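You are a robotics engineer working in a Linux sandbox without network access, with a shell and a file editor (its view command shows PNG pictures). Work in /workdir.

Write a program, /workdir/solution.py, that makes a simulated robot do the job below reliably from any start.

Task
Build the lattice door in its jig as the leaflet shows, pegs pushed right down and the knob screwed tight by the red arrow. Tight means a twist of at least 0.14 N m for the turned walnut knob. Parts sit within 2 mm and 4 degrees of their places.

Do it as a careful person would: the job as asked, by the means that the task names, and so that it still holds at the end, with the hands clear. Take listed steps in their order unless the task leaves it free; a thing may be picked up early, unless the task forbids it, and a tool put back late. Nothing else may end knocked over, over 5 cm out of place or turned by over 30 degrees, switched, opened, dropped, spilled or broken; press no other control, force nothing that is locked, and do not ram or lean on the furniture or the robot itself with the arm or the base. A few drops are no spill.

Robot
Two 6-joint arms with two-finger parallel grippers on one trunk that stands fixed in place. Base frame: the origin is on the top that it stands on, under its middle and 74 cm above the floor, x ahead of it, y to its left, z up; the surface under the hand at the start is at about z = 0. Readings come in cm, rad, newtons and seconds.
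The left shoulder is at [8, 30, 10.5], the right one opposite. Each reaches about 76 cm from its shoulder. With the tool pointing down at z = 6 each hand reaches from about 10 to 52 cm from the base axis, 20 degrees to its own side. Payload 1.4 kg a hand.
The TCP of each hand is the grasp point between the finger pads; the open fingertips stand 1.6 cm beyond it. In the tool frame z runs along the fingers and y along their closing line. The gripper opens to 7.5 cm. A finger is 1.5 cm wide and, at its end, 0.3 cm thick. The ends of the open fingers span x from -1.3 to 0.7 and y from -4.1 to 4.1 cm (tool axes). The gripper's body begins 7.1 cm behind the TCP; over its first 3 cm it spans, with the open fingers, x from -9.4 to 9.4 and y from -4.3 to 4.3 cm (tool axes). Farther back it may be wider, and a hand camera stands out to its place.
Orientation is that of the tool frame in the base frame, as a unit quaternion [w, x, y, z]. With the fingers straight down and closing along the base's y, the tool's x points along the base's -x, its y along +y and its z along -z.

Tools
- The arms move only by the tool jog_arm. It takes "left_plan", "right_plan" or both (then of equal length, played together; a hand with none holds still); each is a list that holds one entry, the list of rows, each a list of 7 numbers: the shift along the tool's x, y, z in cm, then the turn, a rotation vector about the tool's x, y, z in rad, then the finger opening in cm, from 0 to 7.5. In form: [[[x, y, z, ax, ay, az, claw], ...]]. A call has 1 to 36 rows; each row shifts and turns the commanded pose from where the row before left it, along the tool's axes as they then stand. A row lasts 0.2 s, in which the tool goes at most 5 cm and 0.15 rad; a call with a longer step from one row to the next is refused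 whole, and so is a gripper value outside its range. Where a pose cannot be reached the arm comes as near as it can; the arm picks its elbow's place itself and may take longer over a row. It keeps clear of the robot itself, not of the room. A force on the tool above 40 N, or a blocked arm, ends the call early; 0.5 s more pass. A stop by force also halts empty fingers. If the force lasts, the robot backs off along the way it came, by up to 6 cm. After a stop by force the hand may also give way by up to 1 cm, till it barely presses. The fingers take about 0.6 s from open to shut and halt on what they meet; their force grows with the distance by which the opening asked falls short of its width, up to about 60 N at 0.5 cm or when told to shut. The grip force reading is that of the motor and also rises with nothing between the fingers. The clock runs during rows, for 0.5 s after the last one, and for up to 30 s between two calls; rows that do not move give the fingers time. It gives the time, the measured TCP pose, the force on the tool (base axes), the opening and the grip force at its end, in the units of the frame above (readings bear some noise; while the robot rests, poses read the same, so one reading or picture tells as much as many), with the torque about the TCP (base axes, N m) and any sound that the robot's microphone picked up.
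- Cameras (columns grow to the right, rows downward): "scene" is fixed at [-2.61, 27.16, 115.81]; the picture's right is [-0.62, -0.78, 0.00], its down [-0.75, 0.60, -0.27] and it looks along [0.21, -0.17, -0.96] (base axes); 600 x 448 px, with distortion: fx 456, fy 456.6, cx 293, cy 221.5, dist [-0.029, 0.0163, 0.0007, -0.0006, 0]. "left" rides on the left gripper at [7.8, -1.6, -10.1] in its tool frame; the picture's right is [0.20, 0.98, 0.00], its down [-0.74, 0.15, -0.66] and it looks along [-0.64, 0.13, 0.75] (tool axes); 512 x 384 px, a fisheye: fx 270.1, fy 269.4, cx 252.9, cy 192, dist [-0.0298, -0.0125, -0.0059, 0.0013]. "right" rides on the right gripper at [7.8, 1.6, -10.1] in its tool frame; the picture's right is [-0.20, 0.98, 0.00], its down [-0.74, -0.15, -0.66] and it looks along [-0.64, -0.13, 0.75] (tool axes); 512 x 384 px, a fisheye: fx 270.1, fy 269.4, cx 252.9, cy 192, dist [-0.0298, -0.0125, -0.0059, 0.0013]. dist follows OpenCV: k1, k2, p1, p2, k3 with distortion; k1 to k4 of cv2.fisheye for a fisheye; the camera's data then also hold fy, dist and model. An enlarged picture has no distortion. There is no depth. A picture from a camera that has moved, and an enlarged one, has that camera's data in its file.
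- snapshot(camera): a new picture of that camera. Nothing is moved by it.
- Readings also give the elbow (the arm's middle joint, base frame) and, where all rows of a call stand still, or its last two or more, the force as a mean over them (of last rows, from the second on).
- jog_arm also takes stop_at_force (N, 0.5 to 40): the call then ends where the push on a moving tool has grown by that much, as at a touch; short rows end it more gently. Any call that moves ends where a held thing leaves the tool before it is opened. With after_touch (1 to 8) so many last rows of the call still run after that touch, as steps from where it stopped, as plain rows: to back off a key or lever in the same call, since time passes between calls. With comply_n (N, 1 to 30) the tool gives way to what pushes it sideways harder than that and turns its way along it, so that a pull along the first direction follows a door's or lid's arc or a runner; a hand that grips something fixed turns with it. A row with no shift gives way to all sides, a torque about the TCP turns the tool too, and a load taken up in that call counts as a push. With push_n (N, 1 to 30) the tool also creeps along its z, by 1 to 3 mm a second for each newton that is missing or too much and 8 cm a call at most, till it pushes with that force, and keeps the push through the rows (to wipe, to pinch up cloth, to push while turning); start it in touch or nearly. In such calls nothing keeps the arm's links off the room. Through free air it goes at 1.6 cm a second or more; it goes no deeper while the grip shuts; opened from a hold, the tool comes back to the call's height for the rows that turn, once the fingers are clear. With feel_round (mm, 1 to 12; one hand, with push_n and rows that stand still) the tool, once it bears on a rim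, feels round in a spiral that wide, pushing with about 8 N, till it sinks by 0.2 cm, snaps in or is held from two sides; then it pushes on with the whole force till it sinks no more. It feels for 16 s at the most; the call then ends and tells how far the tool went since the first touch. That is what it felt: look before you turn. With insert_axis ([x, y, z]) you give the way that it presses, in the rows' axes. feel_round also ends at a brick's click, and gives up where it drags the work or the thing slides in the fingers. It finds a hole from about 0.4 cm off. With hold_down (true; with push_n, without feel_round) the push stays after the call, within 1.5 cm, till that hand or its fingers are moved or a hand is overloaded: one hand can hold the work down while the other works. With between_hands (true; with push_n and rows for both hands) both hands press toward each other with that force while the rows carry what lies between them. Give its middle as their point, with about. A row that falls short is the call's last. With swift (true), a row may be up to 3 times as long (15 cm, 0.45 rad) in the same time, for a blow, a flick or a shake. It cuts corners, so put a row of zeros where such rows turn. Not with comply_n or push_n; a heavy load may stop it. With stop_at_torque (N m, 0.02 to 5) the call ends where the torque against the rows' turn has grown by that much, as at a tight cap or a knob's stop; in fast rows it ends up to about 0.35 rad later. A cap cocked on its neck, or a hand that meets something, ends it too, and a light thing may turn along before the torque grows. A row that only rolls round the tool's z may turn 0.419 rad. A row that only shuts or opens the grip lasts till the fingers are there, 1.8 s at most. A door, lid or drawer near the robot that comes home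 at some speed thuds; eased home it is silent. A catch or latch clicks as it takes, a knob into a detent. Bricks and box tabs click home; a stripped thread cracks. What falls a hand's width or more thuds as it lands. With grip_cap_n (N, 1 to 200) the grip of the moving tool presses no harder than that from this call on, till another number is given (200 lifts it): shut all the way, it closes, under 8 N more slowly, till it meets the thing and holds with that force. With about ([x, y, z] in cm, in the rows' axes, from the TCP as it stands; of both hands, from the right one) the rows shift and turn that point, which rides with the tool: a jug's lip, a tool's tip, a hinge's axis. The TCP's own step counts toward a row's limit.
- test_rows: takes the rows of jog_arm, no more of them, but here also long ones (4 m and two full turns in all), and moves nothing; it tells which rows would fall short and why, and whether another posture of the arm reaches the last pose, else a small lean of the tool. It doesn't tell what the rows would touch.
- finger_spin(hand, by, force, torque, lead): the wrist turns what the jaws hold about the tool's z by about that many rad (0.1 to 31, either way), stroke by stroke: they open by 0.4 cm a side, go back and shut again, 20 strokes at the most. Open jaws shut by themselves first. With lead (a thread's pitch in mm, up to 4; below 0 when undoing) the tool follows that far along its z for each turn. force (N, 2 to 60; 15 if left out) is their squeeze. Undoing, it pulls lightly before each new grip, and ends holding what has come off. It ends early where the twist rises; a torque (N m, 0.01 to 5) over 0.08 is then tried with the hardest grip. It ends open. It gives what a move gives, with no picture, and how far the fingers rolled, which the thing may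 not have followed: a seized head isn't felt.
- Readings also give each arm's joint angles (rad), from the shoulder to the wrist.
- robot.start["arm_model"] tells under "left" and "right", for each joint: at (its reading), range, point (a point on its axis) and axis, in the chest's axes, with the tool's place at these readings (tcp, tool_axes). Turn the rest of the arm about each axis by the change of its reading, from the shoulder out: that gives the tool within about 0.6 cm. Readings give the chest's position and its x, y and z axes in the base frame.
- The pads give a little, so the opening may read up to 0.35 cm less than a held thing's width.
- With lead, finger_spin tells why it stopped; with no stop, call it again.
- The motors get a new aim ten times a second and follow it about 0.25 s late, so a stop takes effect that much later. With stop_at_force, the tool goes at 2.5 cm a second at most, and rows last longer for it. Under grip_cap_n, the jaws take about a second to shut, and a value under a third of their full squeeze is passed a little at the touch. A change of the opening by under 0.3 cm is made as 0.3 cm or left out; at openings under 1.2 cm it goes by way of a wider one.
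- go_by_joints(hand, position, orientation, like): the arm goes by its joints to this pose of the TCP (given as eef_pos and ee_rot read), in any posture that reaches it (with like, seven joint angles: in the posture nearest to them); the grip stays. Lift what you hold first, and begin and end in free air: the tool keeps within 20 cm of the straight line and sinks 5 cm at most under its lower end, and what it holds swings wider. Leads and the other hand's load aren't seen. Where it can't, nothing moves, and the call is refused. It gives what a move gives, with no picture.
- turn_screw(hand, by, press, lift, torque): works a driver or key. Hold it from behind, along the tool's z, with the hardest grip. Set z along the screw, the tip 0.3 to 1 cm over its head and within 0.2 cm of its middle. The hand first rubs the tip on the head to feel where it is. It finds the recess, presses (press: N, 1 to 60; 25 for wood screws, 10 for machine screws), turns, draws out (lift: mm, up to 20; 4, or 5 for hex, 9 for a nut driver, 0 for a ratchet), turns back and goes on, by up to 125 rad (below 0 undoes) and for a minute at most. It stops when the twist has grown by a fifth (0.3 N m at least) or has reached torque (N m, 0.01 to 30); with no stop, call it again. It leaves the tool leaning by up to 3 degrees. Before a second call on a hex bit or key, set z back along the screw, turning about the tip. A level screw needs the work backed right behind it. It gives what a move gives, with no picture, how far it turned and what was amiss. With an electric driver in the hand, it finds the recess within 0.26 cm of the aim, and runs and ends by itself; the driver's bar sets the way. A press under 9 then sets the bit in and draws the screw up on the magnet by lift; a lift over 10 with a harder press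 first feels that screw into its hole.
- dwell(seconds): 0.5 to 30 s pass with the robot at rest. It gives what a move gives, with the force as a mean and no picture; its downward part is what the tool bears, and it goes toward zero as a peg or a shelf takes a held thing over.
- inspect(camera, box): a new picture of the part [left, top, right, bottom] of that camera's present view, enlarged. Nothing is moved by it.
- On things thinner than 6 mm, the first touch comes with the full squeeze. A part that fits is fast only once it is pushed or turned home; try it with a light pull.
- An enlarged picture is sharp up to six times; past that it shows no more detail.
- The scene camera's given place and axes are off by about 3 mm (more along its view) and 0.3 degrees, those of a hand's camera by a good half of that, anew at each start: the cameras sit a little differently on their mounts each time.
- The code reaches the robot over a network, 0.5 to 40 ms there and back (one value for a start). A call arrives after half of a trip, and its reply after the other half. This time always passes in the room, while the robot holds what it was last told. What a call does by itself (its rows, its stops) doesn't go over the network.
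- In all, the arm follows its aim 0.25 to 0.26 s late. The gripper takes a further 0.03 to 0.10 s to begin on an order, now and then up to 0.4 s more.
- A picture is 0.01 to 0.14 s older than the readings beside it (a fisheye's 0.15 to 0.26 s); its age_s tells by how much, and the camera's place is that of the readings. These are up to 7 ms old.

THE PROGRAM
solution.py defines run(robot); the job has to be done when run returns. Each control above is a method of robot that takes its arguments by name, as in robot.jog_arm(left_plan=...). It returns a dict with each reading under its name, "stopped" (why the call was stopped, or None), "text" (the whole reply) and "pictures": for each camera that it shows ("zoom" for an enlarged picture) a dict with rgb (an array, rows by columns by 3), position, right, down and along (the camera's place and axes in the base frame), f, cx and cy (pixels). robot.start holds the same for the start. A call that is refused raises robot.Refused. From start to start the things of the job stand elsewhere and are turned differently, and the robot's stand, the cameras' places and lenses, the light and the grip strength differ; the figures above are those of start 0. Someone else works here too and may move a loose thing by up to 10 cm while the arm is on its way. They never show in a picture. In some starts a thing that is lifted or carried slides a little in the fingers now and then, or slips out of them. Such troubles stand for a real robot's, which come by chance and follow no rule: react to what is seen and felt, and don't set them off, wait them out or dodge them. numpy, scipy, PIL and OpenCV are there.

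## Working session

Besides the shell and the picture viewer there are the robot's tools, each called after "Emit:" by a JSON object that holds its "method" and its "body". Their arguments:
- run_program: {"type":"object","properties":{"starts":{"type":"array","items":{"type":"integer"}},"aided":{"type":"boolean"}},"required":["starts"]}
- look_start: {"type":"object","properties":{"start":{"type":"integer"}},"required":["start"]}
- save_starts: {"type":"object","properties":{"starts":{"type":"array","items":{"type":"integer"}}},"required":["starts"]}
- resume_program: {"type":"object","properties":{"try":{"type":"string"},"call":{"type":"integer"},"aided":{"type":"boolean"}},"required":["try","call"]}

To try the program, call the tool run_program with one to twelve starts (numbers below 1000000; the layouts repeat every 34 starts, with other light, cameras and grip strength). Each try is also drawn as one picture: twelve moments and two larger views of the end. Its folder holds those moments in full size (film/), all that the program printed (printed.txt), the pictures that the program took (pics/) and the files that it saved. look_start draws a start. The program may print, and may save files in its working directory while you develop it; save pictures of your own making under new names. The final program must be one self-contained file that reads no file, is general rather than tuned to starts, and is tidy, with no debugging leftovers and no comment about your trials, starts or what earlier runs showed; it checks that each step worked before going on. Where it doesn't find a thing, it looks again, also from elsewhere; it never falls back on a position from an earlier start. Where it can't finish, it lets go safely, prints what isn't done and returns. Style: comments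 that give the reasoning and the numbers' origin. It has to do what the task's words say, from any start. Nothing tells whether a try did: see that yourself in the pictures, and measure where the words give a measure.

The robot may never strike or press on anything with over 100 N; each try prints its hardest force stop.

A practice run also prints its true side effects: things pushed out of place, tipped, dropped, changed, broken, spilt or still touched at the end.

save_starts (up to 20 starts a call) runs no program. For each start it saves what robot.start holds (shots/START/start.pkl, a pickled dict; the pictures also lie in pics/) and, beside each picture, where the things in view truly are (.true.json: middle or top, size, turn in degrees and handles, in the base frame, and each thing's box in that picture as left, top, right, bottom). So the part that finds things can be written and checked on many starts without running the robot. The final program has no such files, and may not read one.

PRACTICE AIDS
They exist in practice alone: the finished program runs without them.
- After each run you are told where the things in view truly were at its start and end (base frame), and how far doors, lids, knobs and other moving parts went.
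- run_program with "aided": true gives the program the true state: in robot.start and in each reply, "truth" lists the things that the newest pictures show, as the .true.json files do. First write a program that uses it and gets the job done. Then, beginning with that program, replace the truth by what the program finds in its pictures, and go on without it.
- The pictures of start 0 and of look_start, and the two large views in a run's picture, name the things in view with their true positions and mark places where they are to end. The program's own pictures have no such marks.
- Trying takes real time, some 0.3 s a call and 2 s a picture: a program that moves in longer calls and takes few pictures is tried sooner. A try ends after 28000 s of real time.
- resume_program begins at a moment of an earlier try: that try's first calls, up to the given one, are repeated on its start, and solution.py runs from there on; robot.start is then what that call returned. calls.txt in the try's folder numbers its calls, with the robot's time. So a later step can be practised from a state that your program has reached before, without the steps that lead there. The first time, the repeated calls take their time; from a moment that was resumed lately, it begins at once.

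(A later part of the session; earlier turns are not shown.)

```bash
cd /workdir && cat parts/00_head* parts/10_shapes* parts/15_things*
```

```text
"""Build the lattice door in its jig.

The arms' readings are degrees off and the joints of the door have about half a millimetre of play, so the
work is guided by sight: models of the jig and of the parts are fitted to the edges in enlarged pictures.
The jig tells where a hand truly is, the fit of a held part tells how it sits in the fingers, and the hand
is moved till the part stands over its place. Lengths are in cm, angles in rad; a pose is a 4 x 4 matrix.
"""
import collections
import itertools
import math

import cv2
import numpy as np
from scipy.linalg import block_diag
from scipy.spatial import ConvexHull
from scipy.spatial.distance import cdist
from scipy.spatial.transform import Rotation

# ---------------------------------------------------------------------------------------------- geometry

X, Y, Z = np.eye(3)


def unit(v):
    return v / (np.linalg.norm(v, axis=-1, keepdims=True) + 1e-12)


def rot(vector):
    return cv2.Rodrigues(np.asarray(vector, float))[0]


def rotvec(matrix):
    return Rotation.from_matrix(matrix).as_rotvec()


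def swung(a, b):
    """The shortest turn from one direction to another."""
    return rot(unit(np.cross(a, b)) * math.atan2(np.linalg.norm(np.cross(a, b)), a @ b))


def pose(place=(0, 0, 0), axes=None):
    result = np.eye(4)
    result[:3, 3] = place
    if axes is not None:
        result[:3, :3] = axes
    return result


def turned(vector):
    return pose(axes=rot(vector))


def inv(a):
    return pose(-a[:3, :3].T @ a[:3, 3], a[:3, :3].T)


def apply(a, points):
    return np.asarray(points, float) @ a[:3, :3].T + a[:3, 3]


def shifted(a, by):
    return pose(by) @ a


def twist(six):
    """A small motion, given as three shifts and three turns, as a pose."""
    return pose(six[:3], rot(six[3:]))


def untwist(a):
    return np.concatenate([a[:3, 3], rotvec(a[:3, :3])])


def spread(frame, deviations):
    """The covariance of a twist that has these standard deviations in a frame, as seen outside that frame."""
    axes = frame[:3, :3]
    carry = np.block([[axes, np.cross(frame[:3, 3], axes.T).T], [0 * axes, axes]]) * deviations
    return carry @ carry.T


def blend(a, b, share):
    """The pose that lies this share of the straight way from a to b."""
    axes = a[:3, :3] @ rot(share * rotvec(a[:3, :3].T @ b[:3, :3]))
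    return pose(a[:3, 3] + share * (b[:3, 3] - a[:3, 3]), axes)


def gap(a, b):
    """The distance and the angle between two poses."""
    cosine = (np.sum(a[:3, :3] * b[:3, :3]) - 1) / 2
    return float(np.linalg.norm(a[:3, 3] - b[:3, 3])), math.acos(min(1.0, max(-1.0, cosine)))


def line(start, end, step):
    """Poses along the straight way, at most a step (and 0.04 rad for each cm of it) apart."""
    distance, angle = gap(start, end)
    count = max(1, math.ceil(max(distance / step, angle / min(0.13, 0.04 * step + 0.01))))
    return [blend(start, end, (k + 1) / count) for k in range(count)]


def heading(vector):
    return math.atan2(vector[1], vector[0])


def wrap(angle):
    return (angle + math.pi) % (2 * math.pi) - math.pi


# ------------------------------------------------------------------------------------------------ shapes

MAT, BLACK, BLUE, PLY, BEECH, CHERRY, WALNUT, MAPLE, WHITE, BRASS, OTHER = range(11)


class Block:
    """A convex piece of one material: its corners, its faces' planes and its edges."""

    def __init__(self, corners, material):
        hull = ConvexHull(corners)
        self.corners, self.material = hull.points[hull.vertices], material
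        self.planes = hull.equations[np.unique(np.round(hull.equations, 5) + 0.0, axis=0, return_index=True)[1]]
        self.edges = []
        for i, (triangle, beside) in enumerate(zip(hull.simplices, hull.neighbors)):
            for k, j in enumerate(beside):
                one, other = hull.equations[i, :3], hull.equations[j, :3]
                if j > i and one @ other < 0.99999:
                    self.edges.append((*hull.points[np.delete(triangle, k)], one, other))

    def depth(self, points):
        """How far points lie inside (negative outside)."""
        return -(points @ self.planes[:, :3].T + self.planes[:, 3]).max(axis=-1)


def box(xs, ys, zs, material):
    return Block(list(itertools.product(xs, ys, zs)), material)


def lathe(profile, material, at=(0, 0)):
    """A round piece about an upright axis, from (radius, height) pairs."""
    angles = np.arange(24) * math.pi / 12
    return Block([(at[0] + r * math.cos(a), at[1] + r * math.sin(a), z) for r, z in profile for a in angles], material)


def ring(x, y, z, radius):
    angles = np.arange(13) * math.pi / 6
    radius *= 1.025  # the middles of the twelve chords then lie on the circle
    return [(x + radius * math.cos(a), y + radius * math.sin(a), z) for a in angles]


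class Shape:
    """A rigid union of blocks, with sample points along the edges that show and along marks on top faces."""

    def __init__(self, blocks, marks=(), spacing=0.3):
        self.blocks = blocks
        corners = np.vstack([b.corners for b in blocks])
        self.low, self.high = corners.min(axis=0), corners.max(axis=0)
        self.radius = np.linalg.norm(corners, axis=1).max()
        most = max(len(b.planes) for b in blocks)
        self.planes = np.array([np.resize(b.planes, (most, 4)) for b in blocks])
        lines = [(*edge, b.material) for b in blocks for edge in b.edges]
        lines += [(np.array(a), np.array(b), Z, Z, OTHER) for mark in marks for a, b in zip(mark, mark[1:])]
        rows = []
        for a, b, one, other, material in lines:
            length = np.linalg.norm(b - a)
            count = max(math.ceil(length / spacing), 2 if length > 0.35 else 1)
            for share in (np.arange(count) + 0.5) / count:
                rows.append([*(a + share * (b - a)), *(b - a) / count, *one, *other, material])
        rows = np.array(rows)
        points, one, other = rows[:, :3], rows[:, 6:9], rows[:, 9:12]
        # An edge that lies within the union, or on a face that runs on into the next block, does not show.
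        covered = [self.depth(points + 0.01 * (a - 0.5 * b)) > 0 for a, b in ((one, other), (other, one))]
        hollow = self.depth(points + 0.01 * (one + other)) > 0
        mark = rows[:, 12] == OTHER
        keep = mark | ~(covered[0] | covered[1]) | (hollow & (covered[0] != covered[1]))
        self.rows, self.hollow = rows[keep], (hollow | mark)[keep]
        self.hollow_face = np.where(covered[0][:, None], other, one)[keep]
        self.smooth = (np.sum(one * other, axis=1) > 0.5)[keep] & ~self.hollow

    def depth(self, points):
        return -(points @ self.planes[..., :3].transpose(0, 2, 1) + self.planes[:, None, :, 3]).max(axis=2).min(axis=0)

    def hides(self, eye, points, margin):
        """Which points (in the shape's frame) lie behind the shape, grown by a margin, as seen from eye."""
        rays = points - eye
        with np.errstate(divide="ignore", invalid="ignore"):
            a, b = (self.low - margin - eye) / rays, (self.high + margin - eye) / rays
            hidden = np.maximum(np.minimum(a, b).max(axis=1), 0) < np.minimum(np.maximum(a, b).min(axis=1), 1)
            if hidden.any():
                slope = self.planes[..., :3] @ rays[hidden].T
                cross = (margin - self.planes[..., 3] - self.planes[..., :3] @ eye)[..., None] / slope
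                enter, leave = np.where(slope < 0, cross, 0).max(axis=1), np.where(slope >= 0, cross, 1).min(axis=1)
                hidden[hidden] = (np.maximum(enter, 0) < np.minimum(leave, 1)).any(axis=0)
        return hidden


# ------------------------------------------------------------------------------- the jig and the parts
# All sizes were measured in enlarged pictures of the things themselves.

BOARD = 1.2  # the jig's board, on which the door lies
STOP_X, STOP_Y = 9.935, 12.435  # inner faces of the jig's corner stops
ARROW = [(-10.3, 0, BOARD), (-12.11, 1.21, BOARD), (-12.11, -1.21, BOARD), (-10.3, 0, BOARD)]
CORNERS = list(itertools.product((-1, 1), repeat=2))
STUD = np.array([0, -0.2, 1.2])  # the middle of the knob's stud, which stands a little outward on its stile


def jig_shape():
    blocks = [box((-12.5, 12.5), (-15, 15), (0, BOARD), PLY),
              box((-6.936, 6.936), (-9.44, 9.44), (BOARD, BOARD + 0.39), BLUE)]
    for a, b in CORNERS:
        for xs, ys in (((-3.99, 0.856), (0, 0.856)), ((0, 0.856), (-3.99, 0))):
            blocks.append(box(a * np.add(STOP_X, xs), b * np.add(STOP_Y, ys), (BOARD, BOARD + 0.54), BEECH))
    return Shape(blocks, [ARROW] + [ring(a * 11.41, b * 13.92, BOARD, 0.4) for a, b in CORNERS], spacing=0.53)


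def teeth(half_length, notches, width):
    """The stretches of a part's length that are left between its notches."""
    ends = [-half_length] + [x + side * width / 2 for x in notches for side in (-1, 1)] + [half_length]
    return list(zip(ends[::2], ends[1::2]))


def member_shape(half_length, lap_side, notches, studded=False, d=(2.635, 1.3, 0.8, 0.56, 0.6, 0.43, 1.3, 0.3, 0.4)):
    """A stile (its end laps below, lap_side -1) or a rail (laps above), with blind notches toward +y."""
    lap, half_width, half_height, notch, deep, hole, inset, stud, floor = d
    shoulder, back = half_length - lap, half_width - deep
    width, height = (-half_width, half_width), (-half_height, half_height)
    blocks = [box((-shoulder, shoulder), (-half_width, back), height, CHERRY),
              box((-shoulder, shoulder), (back, half_width), (-half_height, -floor), CHERRY)]
    blocks += [box(xs, (back, half_width), (-floor, half_height), CHERRY) for xs in teeth(shoulder, notches, notch)]
    blocks += [box((end * shoulder, end * half_length), width, (0, lap_side * half_height), CHERRY) for end in (-1, 1)]
    if studded:
        blocks.append(lathe([(stud, half_height), (stud, 1.5), (stud - 0.1, 1.6)], BRASS, STUD))
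    top = max(0, lap_side * half_height)
    return Shape(blocks, [ring(end * (half_length - inset), 0, top, hole) for end in (-1, 1)])


def bar_shape(half_length, notch_side, notches, d=(0.25, 0.6, 0.56, -0.02)):
    """A lattice bar, halved from above (notch_side 1) or from below (-1) where the other bars cross it."""
    half_width, half_height, notch, floor = d
    width = (-half_width, half_width)
    blocks = [box((-half_length, half_length), width, (notch_side * floor, -notch_side * half_height), MAPLE)]
    blocks += [box(xs, width, (notch_side * floor, notch_side * half_height), MAPLE)
               for xs in teeth(half_length, notches, notch)]
    return Shape(blocks)


def brace_shape(d=(3.15, 0.2, 0.6, 0.2)):
    """A corner brace, both ends pointed at a right angle."""
    half_length, half_width, half_height, point = d
    return Shape([Block([(a * (half_length - point * abs(b)), b * half_width, c * half_height)
                         for a, c in CORNERS for b in (-1, 0, 1)], WALNUT)], spacing=0.2)


def peg_shape(d=(0.4, 1.4, 0.1, 0.14)):
    radius, half, ease, rise = d
    return Shape([lathe([(radius - ease, -half), (radius, rise - half), (radius, half - rise), (radius - ease, half)],
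                        WALNUT)], spacing=0.15)


def knob_shape():
    return Shape([lathe([(0.91, -1.25), (0.91, -0.98), (0.7, -0.34)], WALNUT),
                  lathe([(0.7, -0.34), (1.4, 0.2), (1.4, 1.07), (1.28, 1.25)], WALNUT)], spacing=0.2)


def tray_shape(d=(11.16, 13.46, 0.9, -2.6, 10.52, 1.2, 1.92, 1.22, 6.6, 3.59, 6.8, 0.66, 0.58, 0.44)):
    """The parts board with its block for pegs and its low combs."""
    x, y, top, near, far, side, high, comb, long, inner, outer, slot, slit, hole = d
    blocks = [box((-x, x), (-y, y), (0, top), PLY), box((near, far), (-12 - side, -12 + side), (top, high), BEECH)]
    for rows, middle, spans in (((long,), 6, teeth(7.2, (-6, -3, 0, 3, 6), slot)),
                                ((inner, outer), -6.1, teeth(2.8, (-1.6, 1.6), slit))):
        blocks += [box((a * row - 0.5, a * row + 0.5), np.add(middle, ys), (top, comb), BEECH)
                   for row in rows for a in (-1, 1) for ys in spans]
    return Shape(blocks, [ring(at, -12, high, hole) for at in (-1, 2.3, 5.6, 8.9)], spacing=0.53)


JIG, TRAY = jig_shape(), tray_shape()

DOWN = np.diag([-1.0, 1, -1])  # the tool's axes with the fingers straight down
TIP_CORNERS = np.array([(0.7, 0, 1.6), (-0.45, 0, 1.6)])
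# The tool's pose in a part's frame, and the width between the pads. A grip that comes askew squares the part up
# as it shuts, and so turns into another grip (after).
Grip = collections.namedtuple("Grip", "cost tool width after", defaults=(None,))
LEANS = np.arange(-0.8, 0.61, 0.2)  # below 0 the camera goes down; beyond these, it or the palm meets the bench


def fingers_at(lean, x, floor, flip=0):
    """The tool pointing down but for a lean, its lowest tip corner at the floor and its pads' middle over x."""
    axes = rot(flip * math.pi * Z) @ DOWN @ rot(lean * Y)
    corners, pad = TIP_CORNERS @ axes.T, axes @ (0, 0, 1.1)
    return pose((x - pad[0], -pad[1], floor - corners[:, 2].min()), axes)


class Kind:
    """A kind of part: its shape, the poses in which it looks the same (twins), and the ways to hold it, each
    of which stands for its twins too. A long part lies along its x and a round one along its z; +z is up in
    the door."""

    def __init__(self, name, shape, half, turns=1, reversible=False):
        self.name, self.shape, self.half = name, shape, np.array(half)
        self.material, self.round = shape.blocks[0].material, turns > 2
        self.twins = np.array([turned(2 * math.pi * k / turns * Z) @ turned(end * math.pi * X)
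                               for k in range(turns) for end in range(1 + reversible)])
        faces, flips = range(2 if reversible else 4), range(3 - turns)
        # The ways in which it can lie along a heading. On its side, the knob's slim foot sinks by 0.33 rad.
        if self.round:
            rests = [turned(angle * Y) for angle in ((0, math.pi / 2) if reversible else (0, 1.24, -1.24, math.pi))]
        else:
            rests = [turned(flip * math.pi * Z) @ turned(face * math.pi / 2 * X) for flip in flips for face in faces]
        corners = np.vstack([block.corners for block in shape.blocks if block.material != BRASS])
        self.rests = [shifted(rest, -apply(rest, corners)[:, 2].min() * Z) for rest in rests]
        self.grips = sorted(self.round_grips() if self.round else self.long_grips(faces, flips), key=lambda grip: grip.cost)
        self.last_resorts = [] if self.round else list(self.awkward_grips(faces, flips))
        r = self.half.min()
        self.spheres = np.array([(*place, r) for place in itertools.product(
            *(np.linspace(r - h, h - r, math.ceil((h - r) / max(r, 0.4) / 0.7) + 1) for h in self.half))])

    def section(self, face):
        """With this face up: the turn that brings it there, the half width and height, and the height for the
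        fingertips, which stay 0.2 cm above the underside if they can."""
        width, height = self.half[1:][::-1 if face % 2 else 1]
        return turned(face * math.pi / 2 * X), width, height, max(0.2 - height, height - 1.05) if height > 0.3 else 0.03 - height

    def long_grips(self, faces, flips):
        """Across any face, anywhere short of the ends."""
        for face, flip, share, lean in itertools.product(faces, flips, np.linspace(-0.7, 0.7, 13 if self.half[0] > 5 else 7), LEANS):
            turn, width, _, floor = self.section(face)
            # The camera sees only what lies ahead of the fingers, so it is better to have a little more there.
            cost = 3 * abs(lean) + 3 * abs(share + 0.1 * (2 * flip - 1))
            yield Grip(cost, turn @ fingers_at(lean, share * self.half[0], floor, flip), 2 * width)

    def awkward_grips(self, faces, flips):
        """For a part that lies far off or close beside something, and only to bring it elsewhere: a bar by its very
        end, a brace from end to end, or any part with the hand canted about it, one fingertip near the ground."""
        for face, flip, lean in itertools.product(faces, flips, LEANS):
            turn, width, height, floor = self.section(face)
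            if self.half[0] < 3.5:
                for aside in (-0.2, 0, 0.2, 0.4):
                    tool = turned(math.pi / 2 * Z) @ fingers_at(lean, aside, floor)
                    yield Grip(3 + 3 * abs(lean) + abs(aside), turn @ tool, 2 * self.half[0] - 0.1)
            elif self.half[1] < 0.3:
                for x in (0.8 - self.half[0], self.half[0] - 0.8):
                    yield Grip(3 + 3 * abs(lean), turn @ fingers_at(lean, x, floor, flip), 2 * width)
            for share, cant in itertools.product((-0.7, -0.35, 0, 0.35, 0.7), (-0.6, -0.4, -0.2, 0.2, 0.4, 0.6)):
                askew = 2 * width * math.cos(cant) + 0.8 * abs(math.sin(cant))
                tips = max(floor, 0.03 - height + (askew / 2 + 0.9) * abs(math.sin(cant)))
                if tips < height - 0.4:
                    square = fingers_at(lean, share * self.half[0], 0, flip)
                    tool = pose((0, (height - tips) * math.tan(cant) / 2, tips), rot(cant * X)) @ square
                    cost = 3 + 3 * math.hypot(lean, 1.3 * cant) + abs(share)
                    yield Grip(cost, turn @ tool, askew, Grip(cost, turn @ shifted(square, tips * Z), 2 * width))

    def round_grips(self):
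        """By the upper end: from above, and from the side for a part that lies. Taken with a lean of 0.84 rad to
        one side, it stands when the hand leans by 0.73 rad to the other."""
        radius, height = self.half[1:]
        for lean in LEANS[1:]:
            yield Grip(3 * abs(lean), fingers_at(lean, 0, height - (0.9 if radius < 1 else 1.05)), 2 * radius)
        for flip, lean in itertools.product((0, 1), np.arange(-0.84, 0.6, 0.14)):
            tool = fingers_at(lean, 0.55 - height, max(0.03 - radius, -0.8), flip)
            yield Grip(1 + 3 * abs(lean), turned(math.pi / 2 * Y) @ tool, 2 * radius)

    def rest_of(self, where):
        """The rest that has the same side up as this pose."""
        return max(self.rests, key=lambda rest: ((rest @ self.twins)[:, 2, :3] @ where[2, :3]).max())

    def turns_left(self, where):
        """How many quarter turns a pose is from upright."""
        return round(math.acos(np.clip((where @ self.twins)[:, 2, 2].max(), -1, 1)) / (math.pi / 2))


STUDDED = Kind("studded stile", member_shape(12.35, -1, (-5, 0, 5), True), (12.35, 1.3, 0.8))
PLAIN = Kind("plain stile", member_shape(12.35, -1, (-5, 0, 5)), (12.35, 1.3, 0.8))
RAIL = Kind("rail", member_shape(9.85, 1, (-2.5, 2.5)), (9.85, 1.3, 0.8))
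LONG = Kind("long bar", bar_shape(10.3, 1, (-5, 0, 5)), (10.3, 0.25, 0.6), 2)
SHORT = Kind("short bar", bar_shape(7.8, -1, (-2.5, 2.5)), (7.8, 0.25, 0.6), 2)
BRACE = Kind("brace", brace_shape(), (3.15, 0.2, 0.6), 2, True)
PEG = Kind("peg", peg_shape(), (0.4, 0.4, 1.4), 24, True)
KNOB = Kind("knob", knob_shape(), (1.4, 1.4, 1.25), 24)
KINDS = [STUDDED, PLAIN, RAIL, LONG, SHORT, BRACE, PEG, KNOB]


class Slot:
    """A part's place in the jig's frame. Each guide (slot, x, y, axes) names an earlier part that it has to
    meet at that point, along those axes."""

    def __init__(self, kind, x, y, height, yaw=0.0, guides=()):
        self.kind, self.pose, self.guides = kind, pose((x, y, BOARD + height), rot(yaw * math.pi * Z)), guides


def leaflet():
    """The leaflet's steps, each a list of slots whose order is free. The red arrow lies toward -x."""
    stiles = {a: Slot(kind, a * 8.55, 0, 0.8, a / 2) for a, kind in ((-1, STUDDED), (1, PLAIN))}
    rails = {b: Slot(RAIL, 0, b * 11.05, 0.8, (b + 1) / 2, [(stiles[a], a * 8.55, b * 11.05, "xy") for a in stiles])
             for b in (-1, 1)}
    pegs = [Slot(PEG, a * 8.55, b * 11.05, 1.4, 0, [(rails[b], a * 8.55, b * 11.05, "xy")]) for a, b in CORNERS]
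    longs = {a: Slot(LONG, a * 2.5, 0, 1.0, 0.5, [(rails[b], a * 2.5, b * 10, "xy") for b in rails]) for a in (-1, 1)}
    shorts = {b: Slot(SHORT, 0, b * 5, 1.0, 0, [(stiles[a], a * 7.5, b * 5, "xy") for a in stiles]
                      + [(longs[a], a * 2.5, b * 5, "xy") for a in longs]) for b in (0, -1, 1)}
    braces = [Slot(BRACE, a * 5, b * 7.5, 1.0, -a * b / 4,
                   [(longs[a], a * 2.75, b * 9.75, "x"), (rails[b], a * 2.75, b * 9.75, "y"),
                    (stiles[a], a * 7.25, b * 5.25, "x"), (shorts[b], a * 7.25, b * 5.25, "y")]) for a, b in CORNERS]
    knob = Slot(KNOB, STUD[1] - 8.55, 0, 2.85, 0, [(stiles[-1], -8.55, 0, "xy")])
    return [[stiles[-1]], [stiles[1]], list(rails.values()), pegs, list(longs.values()), list(shorts.values()),
            braces, [knob]]


STEPS = leaflet()
```

```bash
cd /workdir && cat parts/20_vision* 
```

```text
# ------------------------------------------------------------------------------------------------ vision

# Materials as log(R/G), log(G/B) with their scatter, and the range of log(G) about that of lit plywood.
# Adding 14 to the 8-bit values undoes the toe of the sRGB curve, so that shade leaves these ratios alone.
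COLOURS = np.array([
    (-0.048, 0.028, 0.030, -1.40, -0.10),  # mat
    (0.040, 0.050, 0.040, -2.50, -0.80),  # black
    (-0.138, -0.057, 0.030, -0.70, 0.40),  # blue
    (0.163, 0.329, 0.040, -0.90, 0.35),  # plywood
    (0.273, 0.426, 0.045, -1.00, 0.30),  # beech
    (0.515, 0.415, 0.055, -1.40, -0.10),  # cherry
    (0.305, 0.230, 0.055, -2.00, -0.50),  # walnut
    (0.110, 0.205, 0.035, -0.60, 0.60),  # maple
    (0.028, 0.056, 0.030, -0.50, 0.80),  # white
    (0.220, 0.850, 0.120, -1.60, 0.50),  # brass
], np.float32)
# Side faces take on the colour of what lies beside them, so each material may partly pass for some others.
KIN = np.eye(OTHER + 1, dtype=np.float32)
KIN[MAPLE, [PLY, BEECH, WHITE]] = 0.35, 0.35, 0.5
KIN[WALNUT, [CHERRY, BLACK]] = 0.45, 0.25
KIN[CHERRY, WALNUT] = 0.3


def chroma(rgb):
    return np.log(rgb + np.float32(14)) @ np.array([[1, 0, 0], [-1, 1, 1], [0, -1, 0]], np.float32)


class Palette:
    """Tells materials apart for one camera, whose cast and gain are taken from the jig's plywood and panel."""

    def __init__(self):
        self.offset, self.gain, self.doubt = np.array([0, 0, math.log(150)], np.float32), 1.0, 2.0

    def learn(self, plywood, panel):
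        plywood, panel = chroma(plywood), chroma(panel)
        span = COLOURS[PLY, :2] - COLOURS[BLUE, :2]
        self.gain = float((plywood - panel)[:2] @ span / (span @ span))
        middle = (plywood + panel)[:2] / 2 - self.gain * (COLOURS[PLY, :2] + COLOURS[BLUE, :2]) / 2
        self.offset, self.doubt = np.array([*middle, plywood[2]], np.float32), 1.0

    def shares(self, rgb):
        """The likelihood of each material, along a new last axis."""
        c = (chroma(rgb) - self.offset)[..., None]
        hue = (c[..., 0, :] / self.gain - COLOURS[:, 0]) ** 2 + (c[..., 1, :] / self.gain - COLOURS[:, 1]) ** 2
        light = np.maximum(np.maximum(COLOURS[:, 3] - c[..., 2, :], c[..., 2, :] - COLOURS[:, 4]), 0)
        misfit = (hue / COLOURS[:, 2] ** 2 + (light / 0.12) ** 2) / self.doubt ** 2
        weight = (1 + misfit / 8) ** -5
        weight = np.concatenate([weight, np.full_like(weight[..., :1], 0.002)], axis=-1)
        return weight / weight.sum(axis=-1, keepdims=True)


def shaded(eye, points, balls):
    """Which points lie behind one of these spheres as seen from an eye."""
    rays, hidden = points - eye, np.zeros(len(points), bool)
    lengths = np.linalg.norm(rays, axis=1)
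    for ball, radius in zip(balls[:, :3] - eye, balls[:, 3]):
        ahead = np.clip(rays @ ball / lengths, 0, lengths)
        hidden |= (ball @ ball + ahead * (ahead - 2 * rays @ ball / lengths) < radius ** 2) & (ahead > 0)
    return hidden


class View:
    """A picture without distortion, the pose of its camera, and the bodies of the robot that block it."""

    def __init__(self, picture, camera, palette, blockers=()):
        self.rgb, self.f = picture["rgb"], picture["f"]
        self.centre = np.array([picture["cx"], picture["cy"]])
        self.camera, self.palette, self.blockers = camera, palette, list(blockers)
        self.size, self.balls = np.array(self.rgb.shape[1::-1]), np.zeros((0, 4))

    def project(self, points):
        local = apply(inv(self.camera), points)
        return self.centre + self.f * local[..., :2] / np.maximum(local[..., 2:], 0.1)

    def inside(self, pixels, border=2):
        return np.all((pixels >= border) & (pixels <= self.size - 1 - border), axis=-1)

    def rays(self, pixels):
        flat = (np.asarray(pixels, float) - self.centre) / self.f
        return unit(flat @ self.camera[:3, :2].T + self.camera[:3, 2])

    def on_level(self, pixels, height):
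        rays = self.rays(pixels)
        return self.camera[:3, 3] + rays * ((height - self.camera[2, 3]) / np.minimum(rays[..., 2:], -0.02))

    def hidden(self, points, bodies=()):
        """Which points are behind one of the bodies, each a (shape, pose, margin), or behind the robot."""
        hidden = shaded(self.camera[:3, 3], points, self.balls)
        for shape, where, margin in itertools.chain(bodies, self.blockers):
            back = inv(where)
            hidden |= shape.hides(apply(back, self.camera[:3, 3]), apply(back, points), margin)
        return hidden

    def colours(self, pixels, blur=0.0):
        image = cv2.GaussianBlur(self.rgb, (0, 0), blur) if blur else self.rgb
        grid = np.ascontiguousarray(pixels, np.float32)
        return cv2.remap(image.astype(np.float32), grid, None, cv2.INTER_LINEAR, borderMode=cv2.BORDER_REPLICATE)


class Trace:
    """The edge samples of some bodies that show in one view, and how they slide across themselves in the
    picture when all the bodies move by a small twist in a given frame."""

    def __init__(self, view, bodies, frame, others):
        eye, found = view.camera[:3, 3], []
        for number, (shape, where) in enumerate(bodies):
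            rows = shape.rows
            sight = unit(apply(inv(where), eye) - rows[:, :3])
            one, other = np.sum(rows[:, 6:9] * sight, axis=1), np.sum(rows[:, 9:12] * sight, axis=1)
            outline = ((one > 0) != (other > 0)) & ~shape.hollow
            # A crease beside a face that is seen almost edge-on merges with the outline next to it.
            crease = np.where(shape.hollow, np.sum(shape.hollow_face * sight, axis=1), np.minimum(one, other)) > 0.08
            shows = outline | (crease & ~shape.smooth)
            rows, axes = rows[shows], where[:3, :3].T
            found.append(np.column_stack([apply(where, rows[:, :3]), rows[:, 3:6] @ axes,
                                          (rows[:, 6:9] + rows[:, 9:12]) @ axes, rows[:, 12], outline[shows],
                                          np.full(len(rows), number), np.flatnonzero(shows)]))
        found = np.vstack(found)
        found = found[view.inside(view.project(found[:, :3]), 3)]
        found = found[~view.hidden(found[:, :3], [(shape, where, -0.01) for shape, where in bodies] + list(others))]
        self.view, self.points, self.pixels = view, found[:, :3], view.project(found[:, :3])
        self.material, self.body, self.row = (found[:, k].astype(int) for k in (9, 11, 12))
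        self.outline = found[:, 10] > 0
        along = (view.project(self.points + 0.01 * found[:, 3:6]) - self.pixels) * 100
        self.length = np.linalg.norm(along, axis=1)
        self.weight = np.minimum(self.length / 4, 1)  # samples less than 4 px apart tell the same thing
        self.along = unit(along)
        across = self.along[:, ::-1] * [1, -1]
        local = apply(inv(view.camera), self.points)
        push = np.column_stack([across, -np.sum(across * local[:, :2], axis=1) / local[:, 2]]) * view.f / local[:, 2:]
        push = push @ view.camera[:3, :3].T
        outward = np.where(np.sum(push * found[:, 6:9], axis=1) < 0, -1.0, 1.0)[:, None]
        self.across, push = across * outward, push * outward @ frame[:3, :3]
        self.slide = np.hstack([push, np.cross(apply(inv(frame), self.points), push)])

    def read(self, stride, reach):
        """Along each sample's normal, from -reach to reach strides: the size of the colour step, and a
        response from 0 to 1 that tells how much the place looks like this edge of this material."""
        steps = np.arange(-reach - 2, reach + 3) * stride
        sideways = self.along * np.clip(self.length / 4, 0.5, 1.5 * stride)[:, None]
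        grid = self.pixels[:, None] + steps[:, None] * self.across[:, None]
        grid = np.vstack([grid - sideways[:, None], grid, grid + sideways[:, None]])
        colour = self.view.colours(grid, 0.5 * stride if stride > 1 else 0).reshape(3, -1, len(steps), 3).mean(axis=0)
        own = (self.view.palette.shares(colour) @ KIN[self.material, :, None])[..., 0]
        within, beyond = own[:, :-4], own[:, 4:]
        self.step = np.linalg.norm(colour[:, 3:-1] - colour[:, 1:-3], axis=2)
        contrast = self.step / (colour[:, 2:-2].mean(axis=2) + 30)
        edge = contrast ** 2 / (contrast ** 2 + 0.12 ** 2)
        crest = self.step / (cv2.dilate(self.step, np.ones((1, 3))) + 1e-6)
        edge *= crest ** 2
        fits = np.where(self.outline[:, None], within * (1 - 0.5 * beyond), 0.8 * np.sqrt(within * beyond))
        fits[self.material == OTHER] = 0.7
        self.response = edge * (0.15 + 0.85 * fits)


class Fit:
    """The result of match: the motion found, its covariance, and how well the edges then agree."""

    def __init__(self, motion, covariance=None, score=0.0, support=0.0, traces=()):
        self.motion, self.covariance, self.score, self.support, self.traces = motion, covariance, score, support, traces
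        self.sound = score > 0.16 + 4 / (support + 1)  # few samples agree by chance more easily


def search(slide, response, weight, mean, covariance, rng):
    """The twist that puts the most samples on edges: a cross-entropy search, then a sweep along each main
    axis, since the few samples that fix a long part along its length count little in the search."""
    count, width = response.shape
    start = np.arange(count) * width
    root = np.linalg.cholesky(covariance)
    slide, weighted = (slide @ root).astype(np.float32), (response * weight[:, None]).astype(np.float32)
    centre = np.linalg.solve(root, mean)

    def merit(tries, table):
        index = np.clip(tries.astype(np.float32) @ slide.T + width / 2, 0, width - 1).astype(np.int32)
        return table.ravel()[index + start].sum(axis=1) - 0.15 * np.sum((tries - centre) ** 2, axis=1)

    best, spread = np.zeros(6), np.eye(6)
    for blur in (1.6, 1.3, 1.0, 0.8):
        table = cv2.GaussianBlur(weighted, (9, 1), blur) * blur
        tries = np.vstack([np.zeros(6), best, best + rng.standard_normal((300, 6)) @ spread.T])
        elite = tries[np.argsort(-merit(tries, table))[:20]]
        best = elite[0]
        spread = np.linalg.cholesky((elite - best).T @ (elite - best) / len(elite) + 1e-4 * np.eye(6))
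    for axis in np.tile(np.linalg.eigh(slide.T @ slide)[1].T[::-1], (2, 1)):
        tries = best + np.linspace(-1, 1, 41)[:, None] ** 3 * 3 * axis
        best = tries[np.argmax(merit(tries, table))]
    return root @ best


def polish(traces, reach, mean, covariance, start):
    """Robust least squares on the nearest edge crests, found to a fraction of a pixel. Blur makes dark things
    look slimmer and bright ones stouter, so a seventh unknown lets the whole outline swell."""
    slide, step, response, weight, outline = (np.concatenate([getattr(t, name) for t in traces])
                                              for name in ("slide", "step", "response", "weight", "outline"))
    left, here, right = step[:, :-2], step[:, 1:-1], step[:, 2:]
    crests = np.arange(1 - reach, reach) + 0.5 * (left - right) / np.minimum(left - 2 * here + right, -1e-6)
    strength = np.where((here >= left) & (here > right), response[:, 1:-1], 0)
    slide, mean, found = np.column_stack([slide, outline]), np.append(mean, 0), np.append(start, 0)
    prior, each = block_diag(np.linalg.inv(covariance), 1 / 0.3 ** 2), np.arange(len(slide))
    for width in (1.5, 1.2, 0.9, 0.7, 0.6, 0.6):
        pull = strength * np.exp(-0.5 * ((crests - (slide @ found)[:, None]) / width) ** 2)
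        nearest = pull.argmax(axis=1)
        # A good crest is true to 0.4 px; twice that allows for errors that do not average out along an edge.
        trust = weight * pull[each, nearest] / 0.8 ** 2
        information = slide.T @ (trust[:, None] * slide) + prior
        found = np.linalg.solve(information, slide.T @ (trust * crests[each, nearest]) + prior @ mean)
    agreed = (strength * np.exp(-0.5 * (crests - (slide @ found)[:, None]) ** 2)).max(axis=1)
    for trace, share in zip(traces, np.split(agreed, np.cumsum([len(t.weight) for t in traces])[:-1])):
        trace.agreed = share
    for trace, b in zip(traces, np.split(crests[each, nearest] - slide @ found, np.cumsum([len(t.weight) for t in traces])[:-1])): trace.miss, trace.swell = b, found[6]  #DBG
    return found[:6], np.linalg.inv(information)[:6, :6], float(agreed @ weight), float(weight.sum())


def match(views, bodies, frame, doubt, others=()):
    """Find the common motion of the bodies, each a (shape, pose), that lays their edges on those in the
    views. doubt holds the standard deviations (or the covariance) of that motion's twist in the given frame."""
    prior = np.diag(np.square(doubt)) if np.ndim(doubt) == 1 else doubt
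    rng, total, window, result = np.random.default_rng(0), np.eye(4), prior, Fit(np.eye(4))
    settled = 0
    for _ in range(7):
        motion = frame @ total @ inv(frame)
        moved = [(shape, motion @ where) for shape, where in bodies]
        traces = [t for t in (Trace(view, moved, frame @ total, others) for view in views) if len(t.weight)]
        if sum(len(t.weight) for t in traces) < 6:
            return Fit(np.eye(4))
        slide = np.vstack([t.slide for t in traces])
        scatter = np.percentile(np.sqrt(np.sum(slide @ window * slide, axis=1)), 85)
        stride, mean = max(1.0, scatter / 5), -untwist(total)
        reach = 4 if settled else int(np.clip(3 * scatter / stride + 2, 5, 15))
        for trace in traces:
            trace.read(stride, reach)
        six = np.zeros(6)
        if not settled:
            six = search(slide / stride, np.vstack([t.response for t in traces]),
                         np.concatenate([t.weight for t in traces]), mean if window is prior else six, window, rng)
        if stride > 1:
            # What is left to search is about a stride across the edges, and no more than before along them.
            left = np.linalg.inv(slide.T @ slide / len(slide) / (0.9 * stride) ** 2 + np.linalg.inv(window))
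            total, window = total @ twist(six), (left + left.T) / 2
            continue
        six, covariance, agreed, weight = polish(traces, reach, mean, prior, six)
        total = total @ twist(six)
        result = Fit(frame @ total @ inv(frame), covariance, agreed / weight, weight, traces)
        settled += 1
        if np.abs(slide @ six).max() < 1.0 or settled > 2:
            break
        window = 0.01 * window if scatter > 0.5 else window
    return result
```

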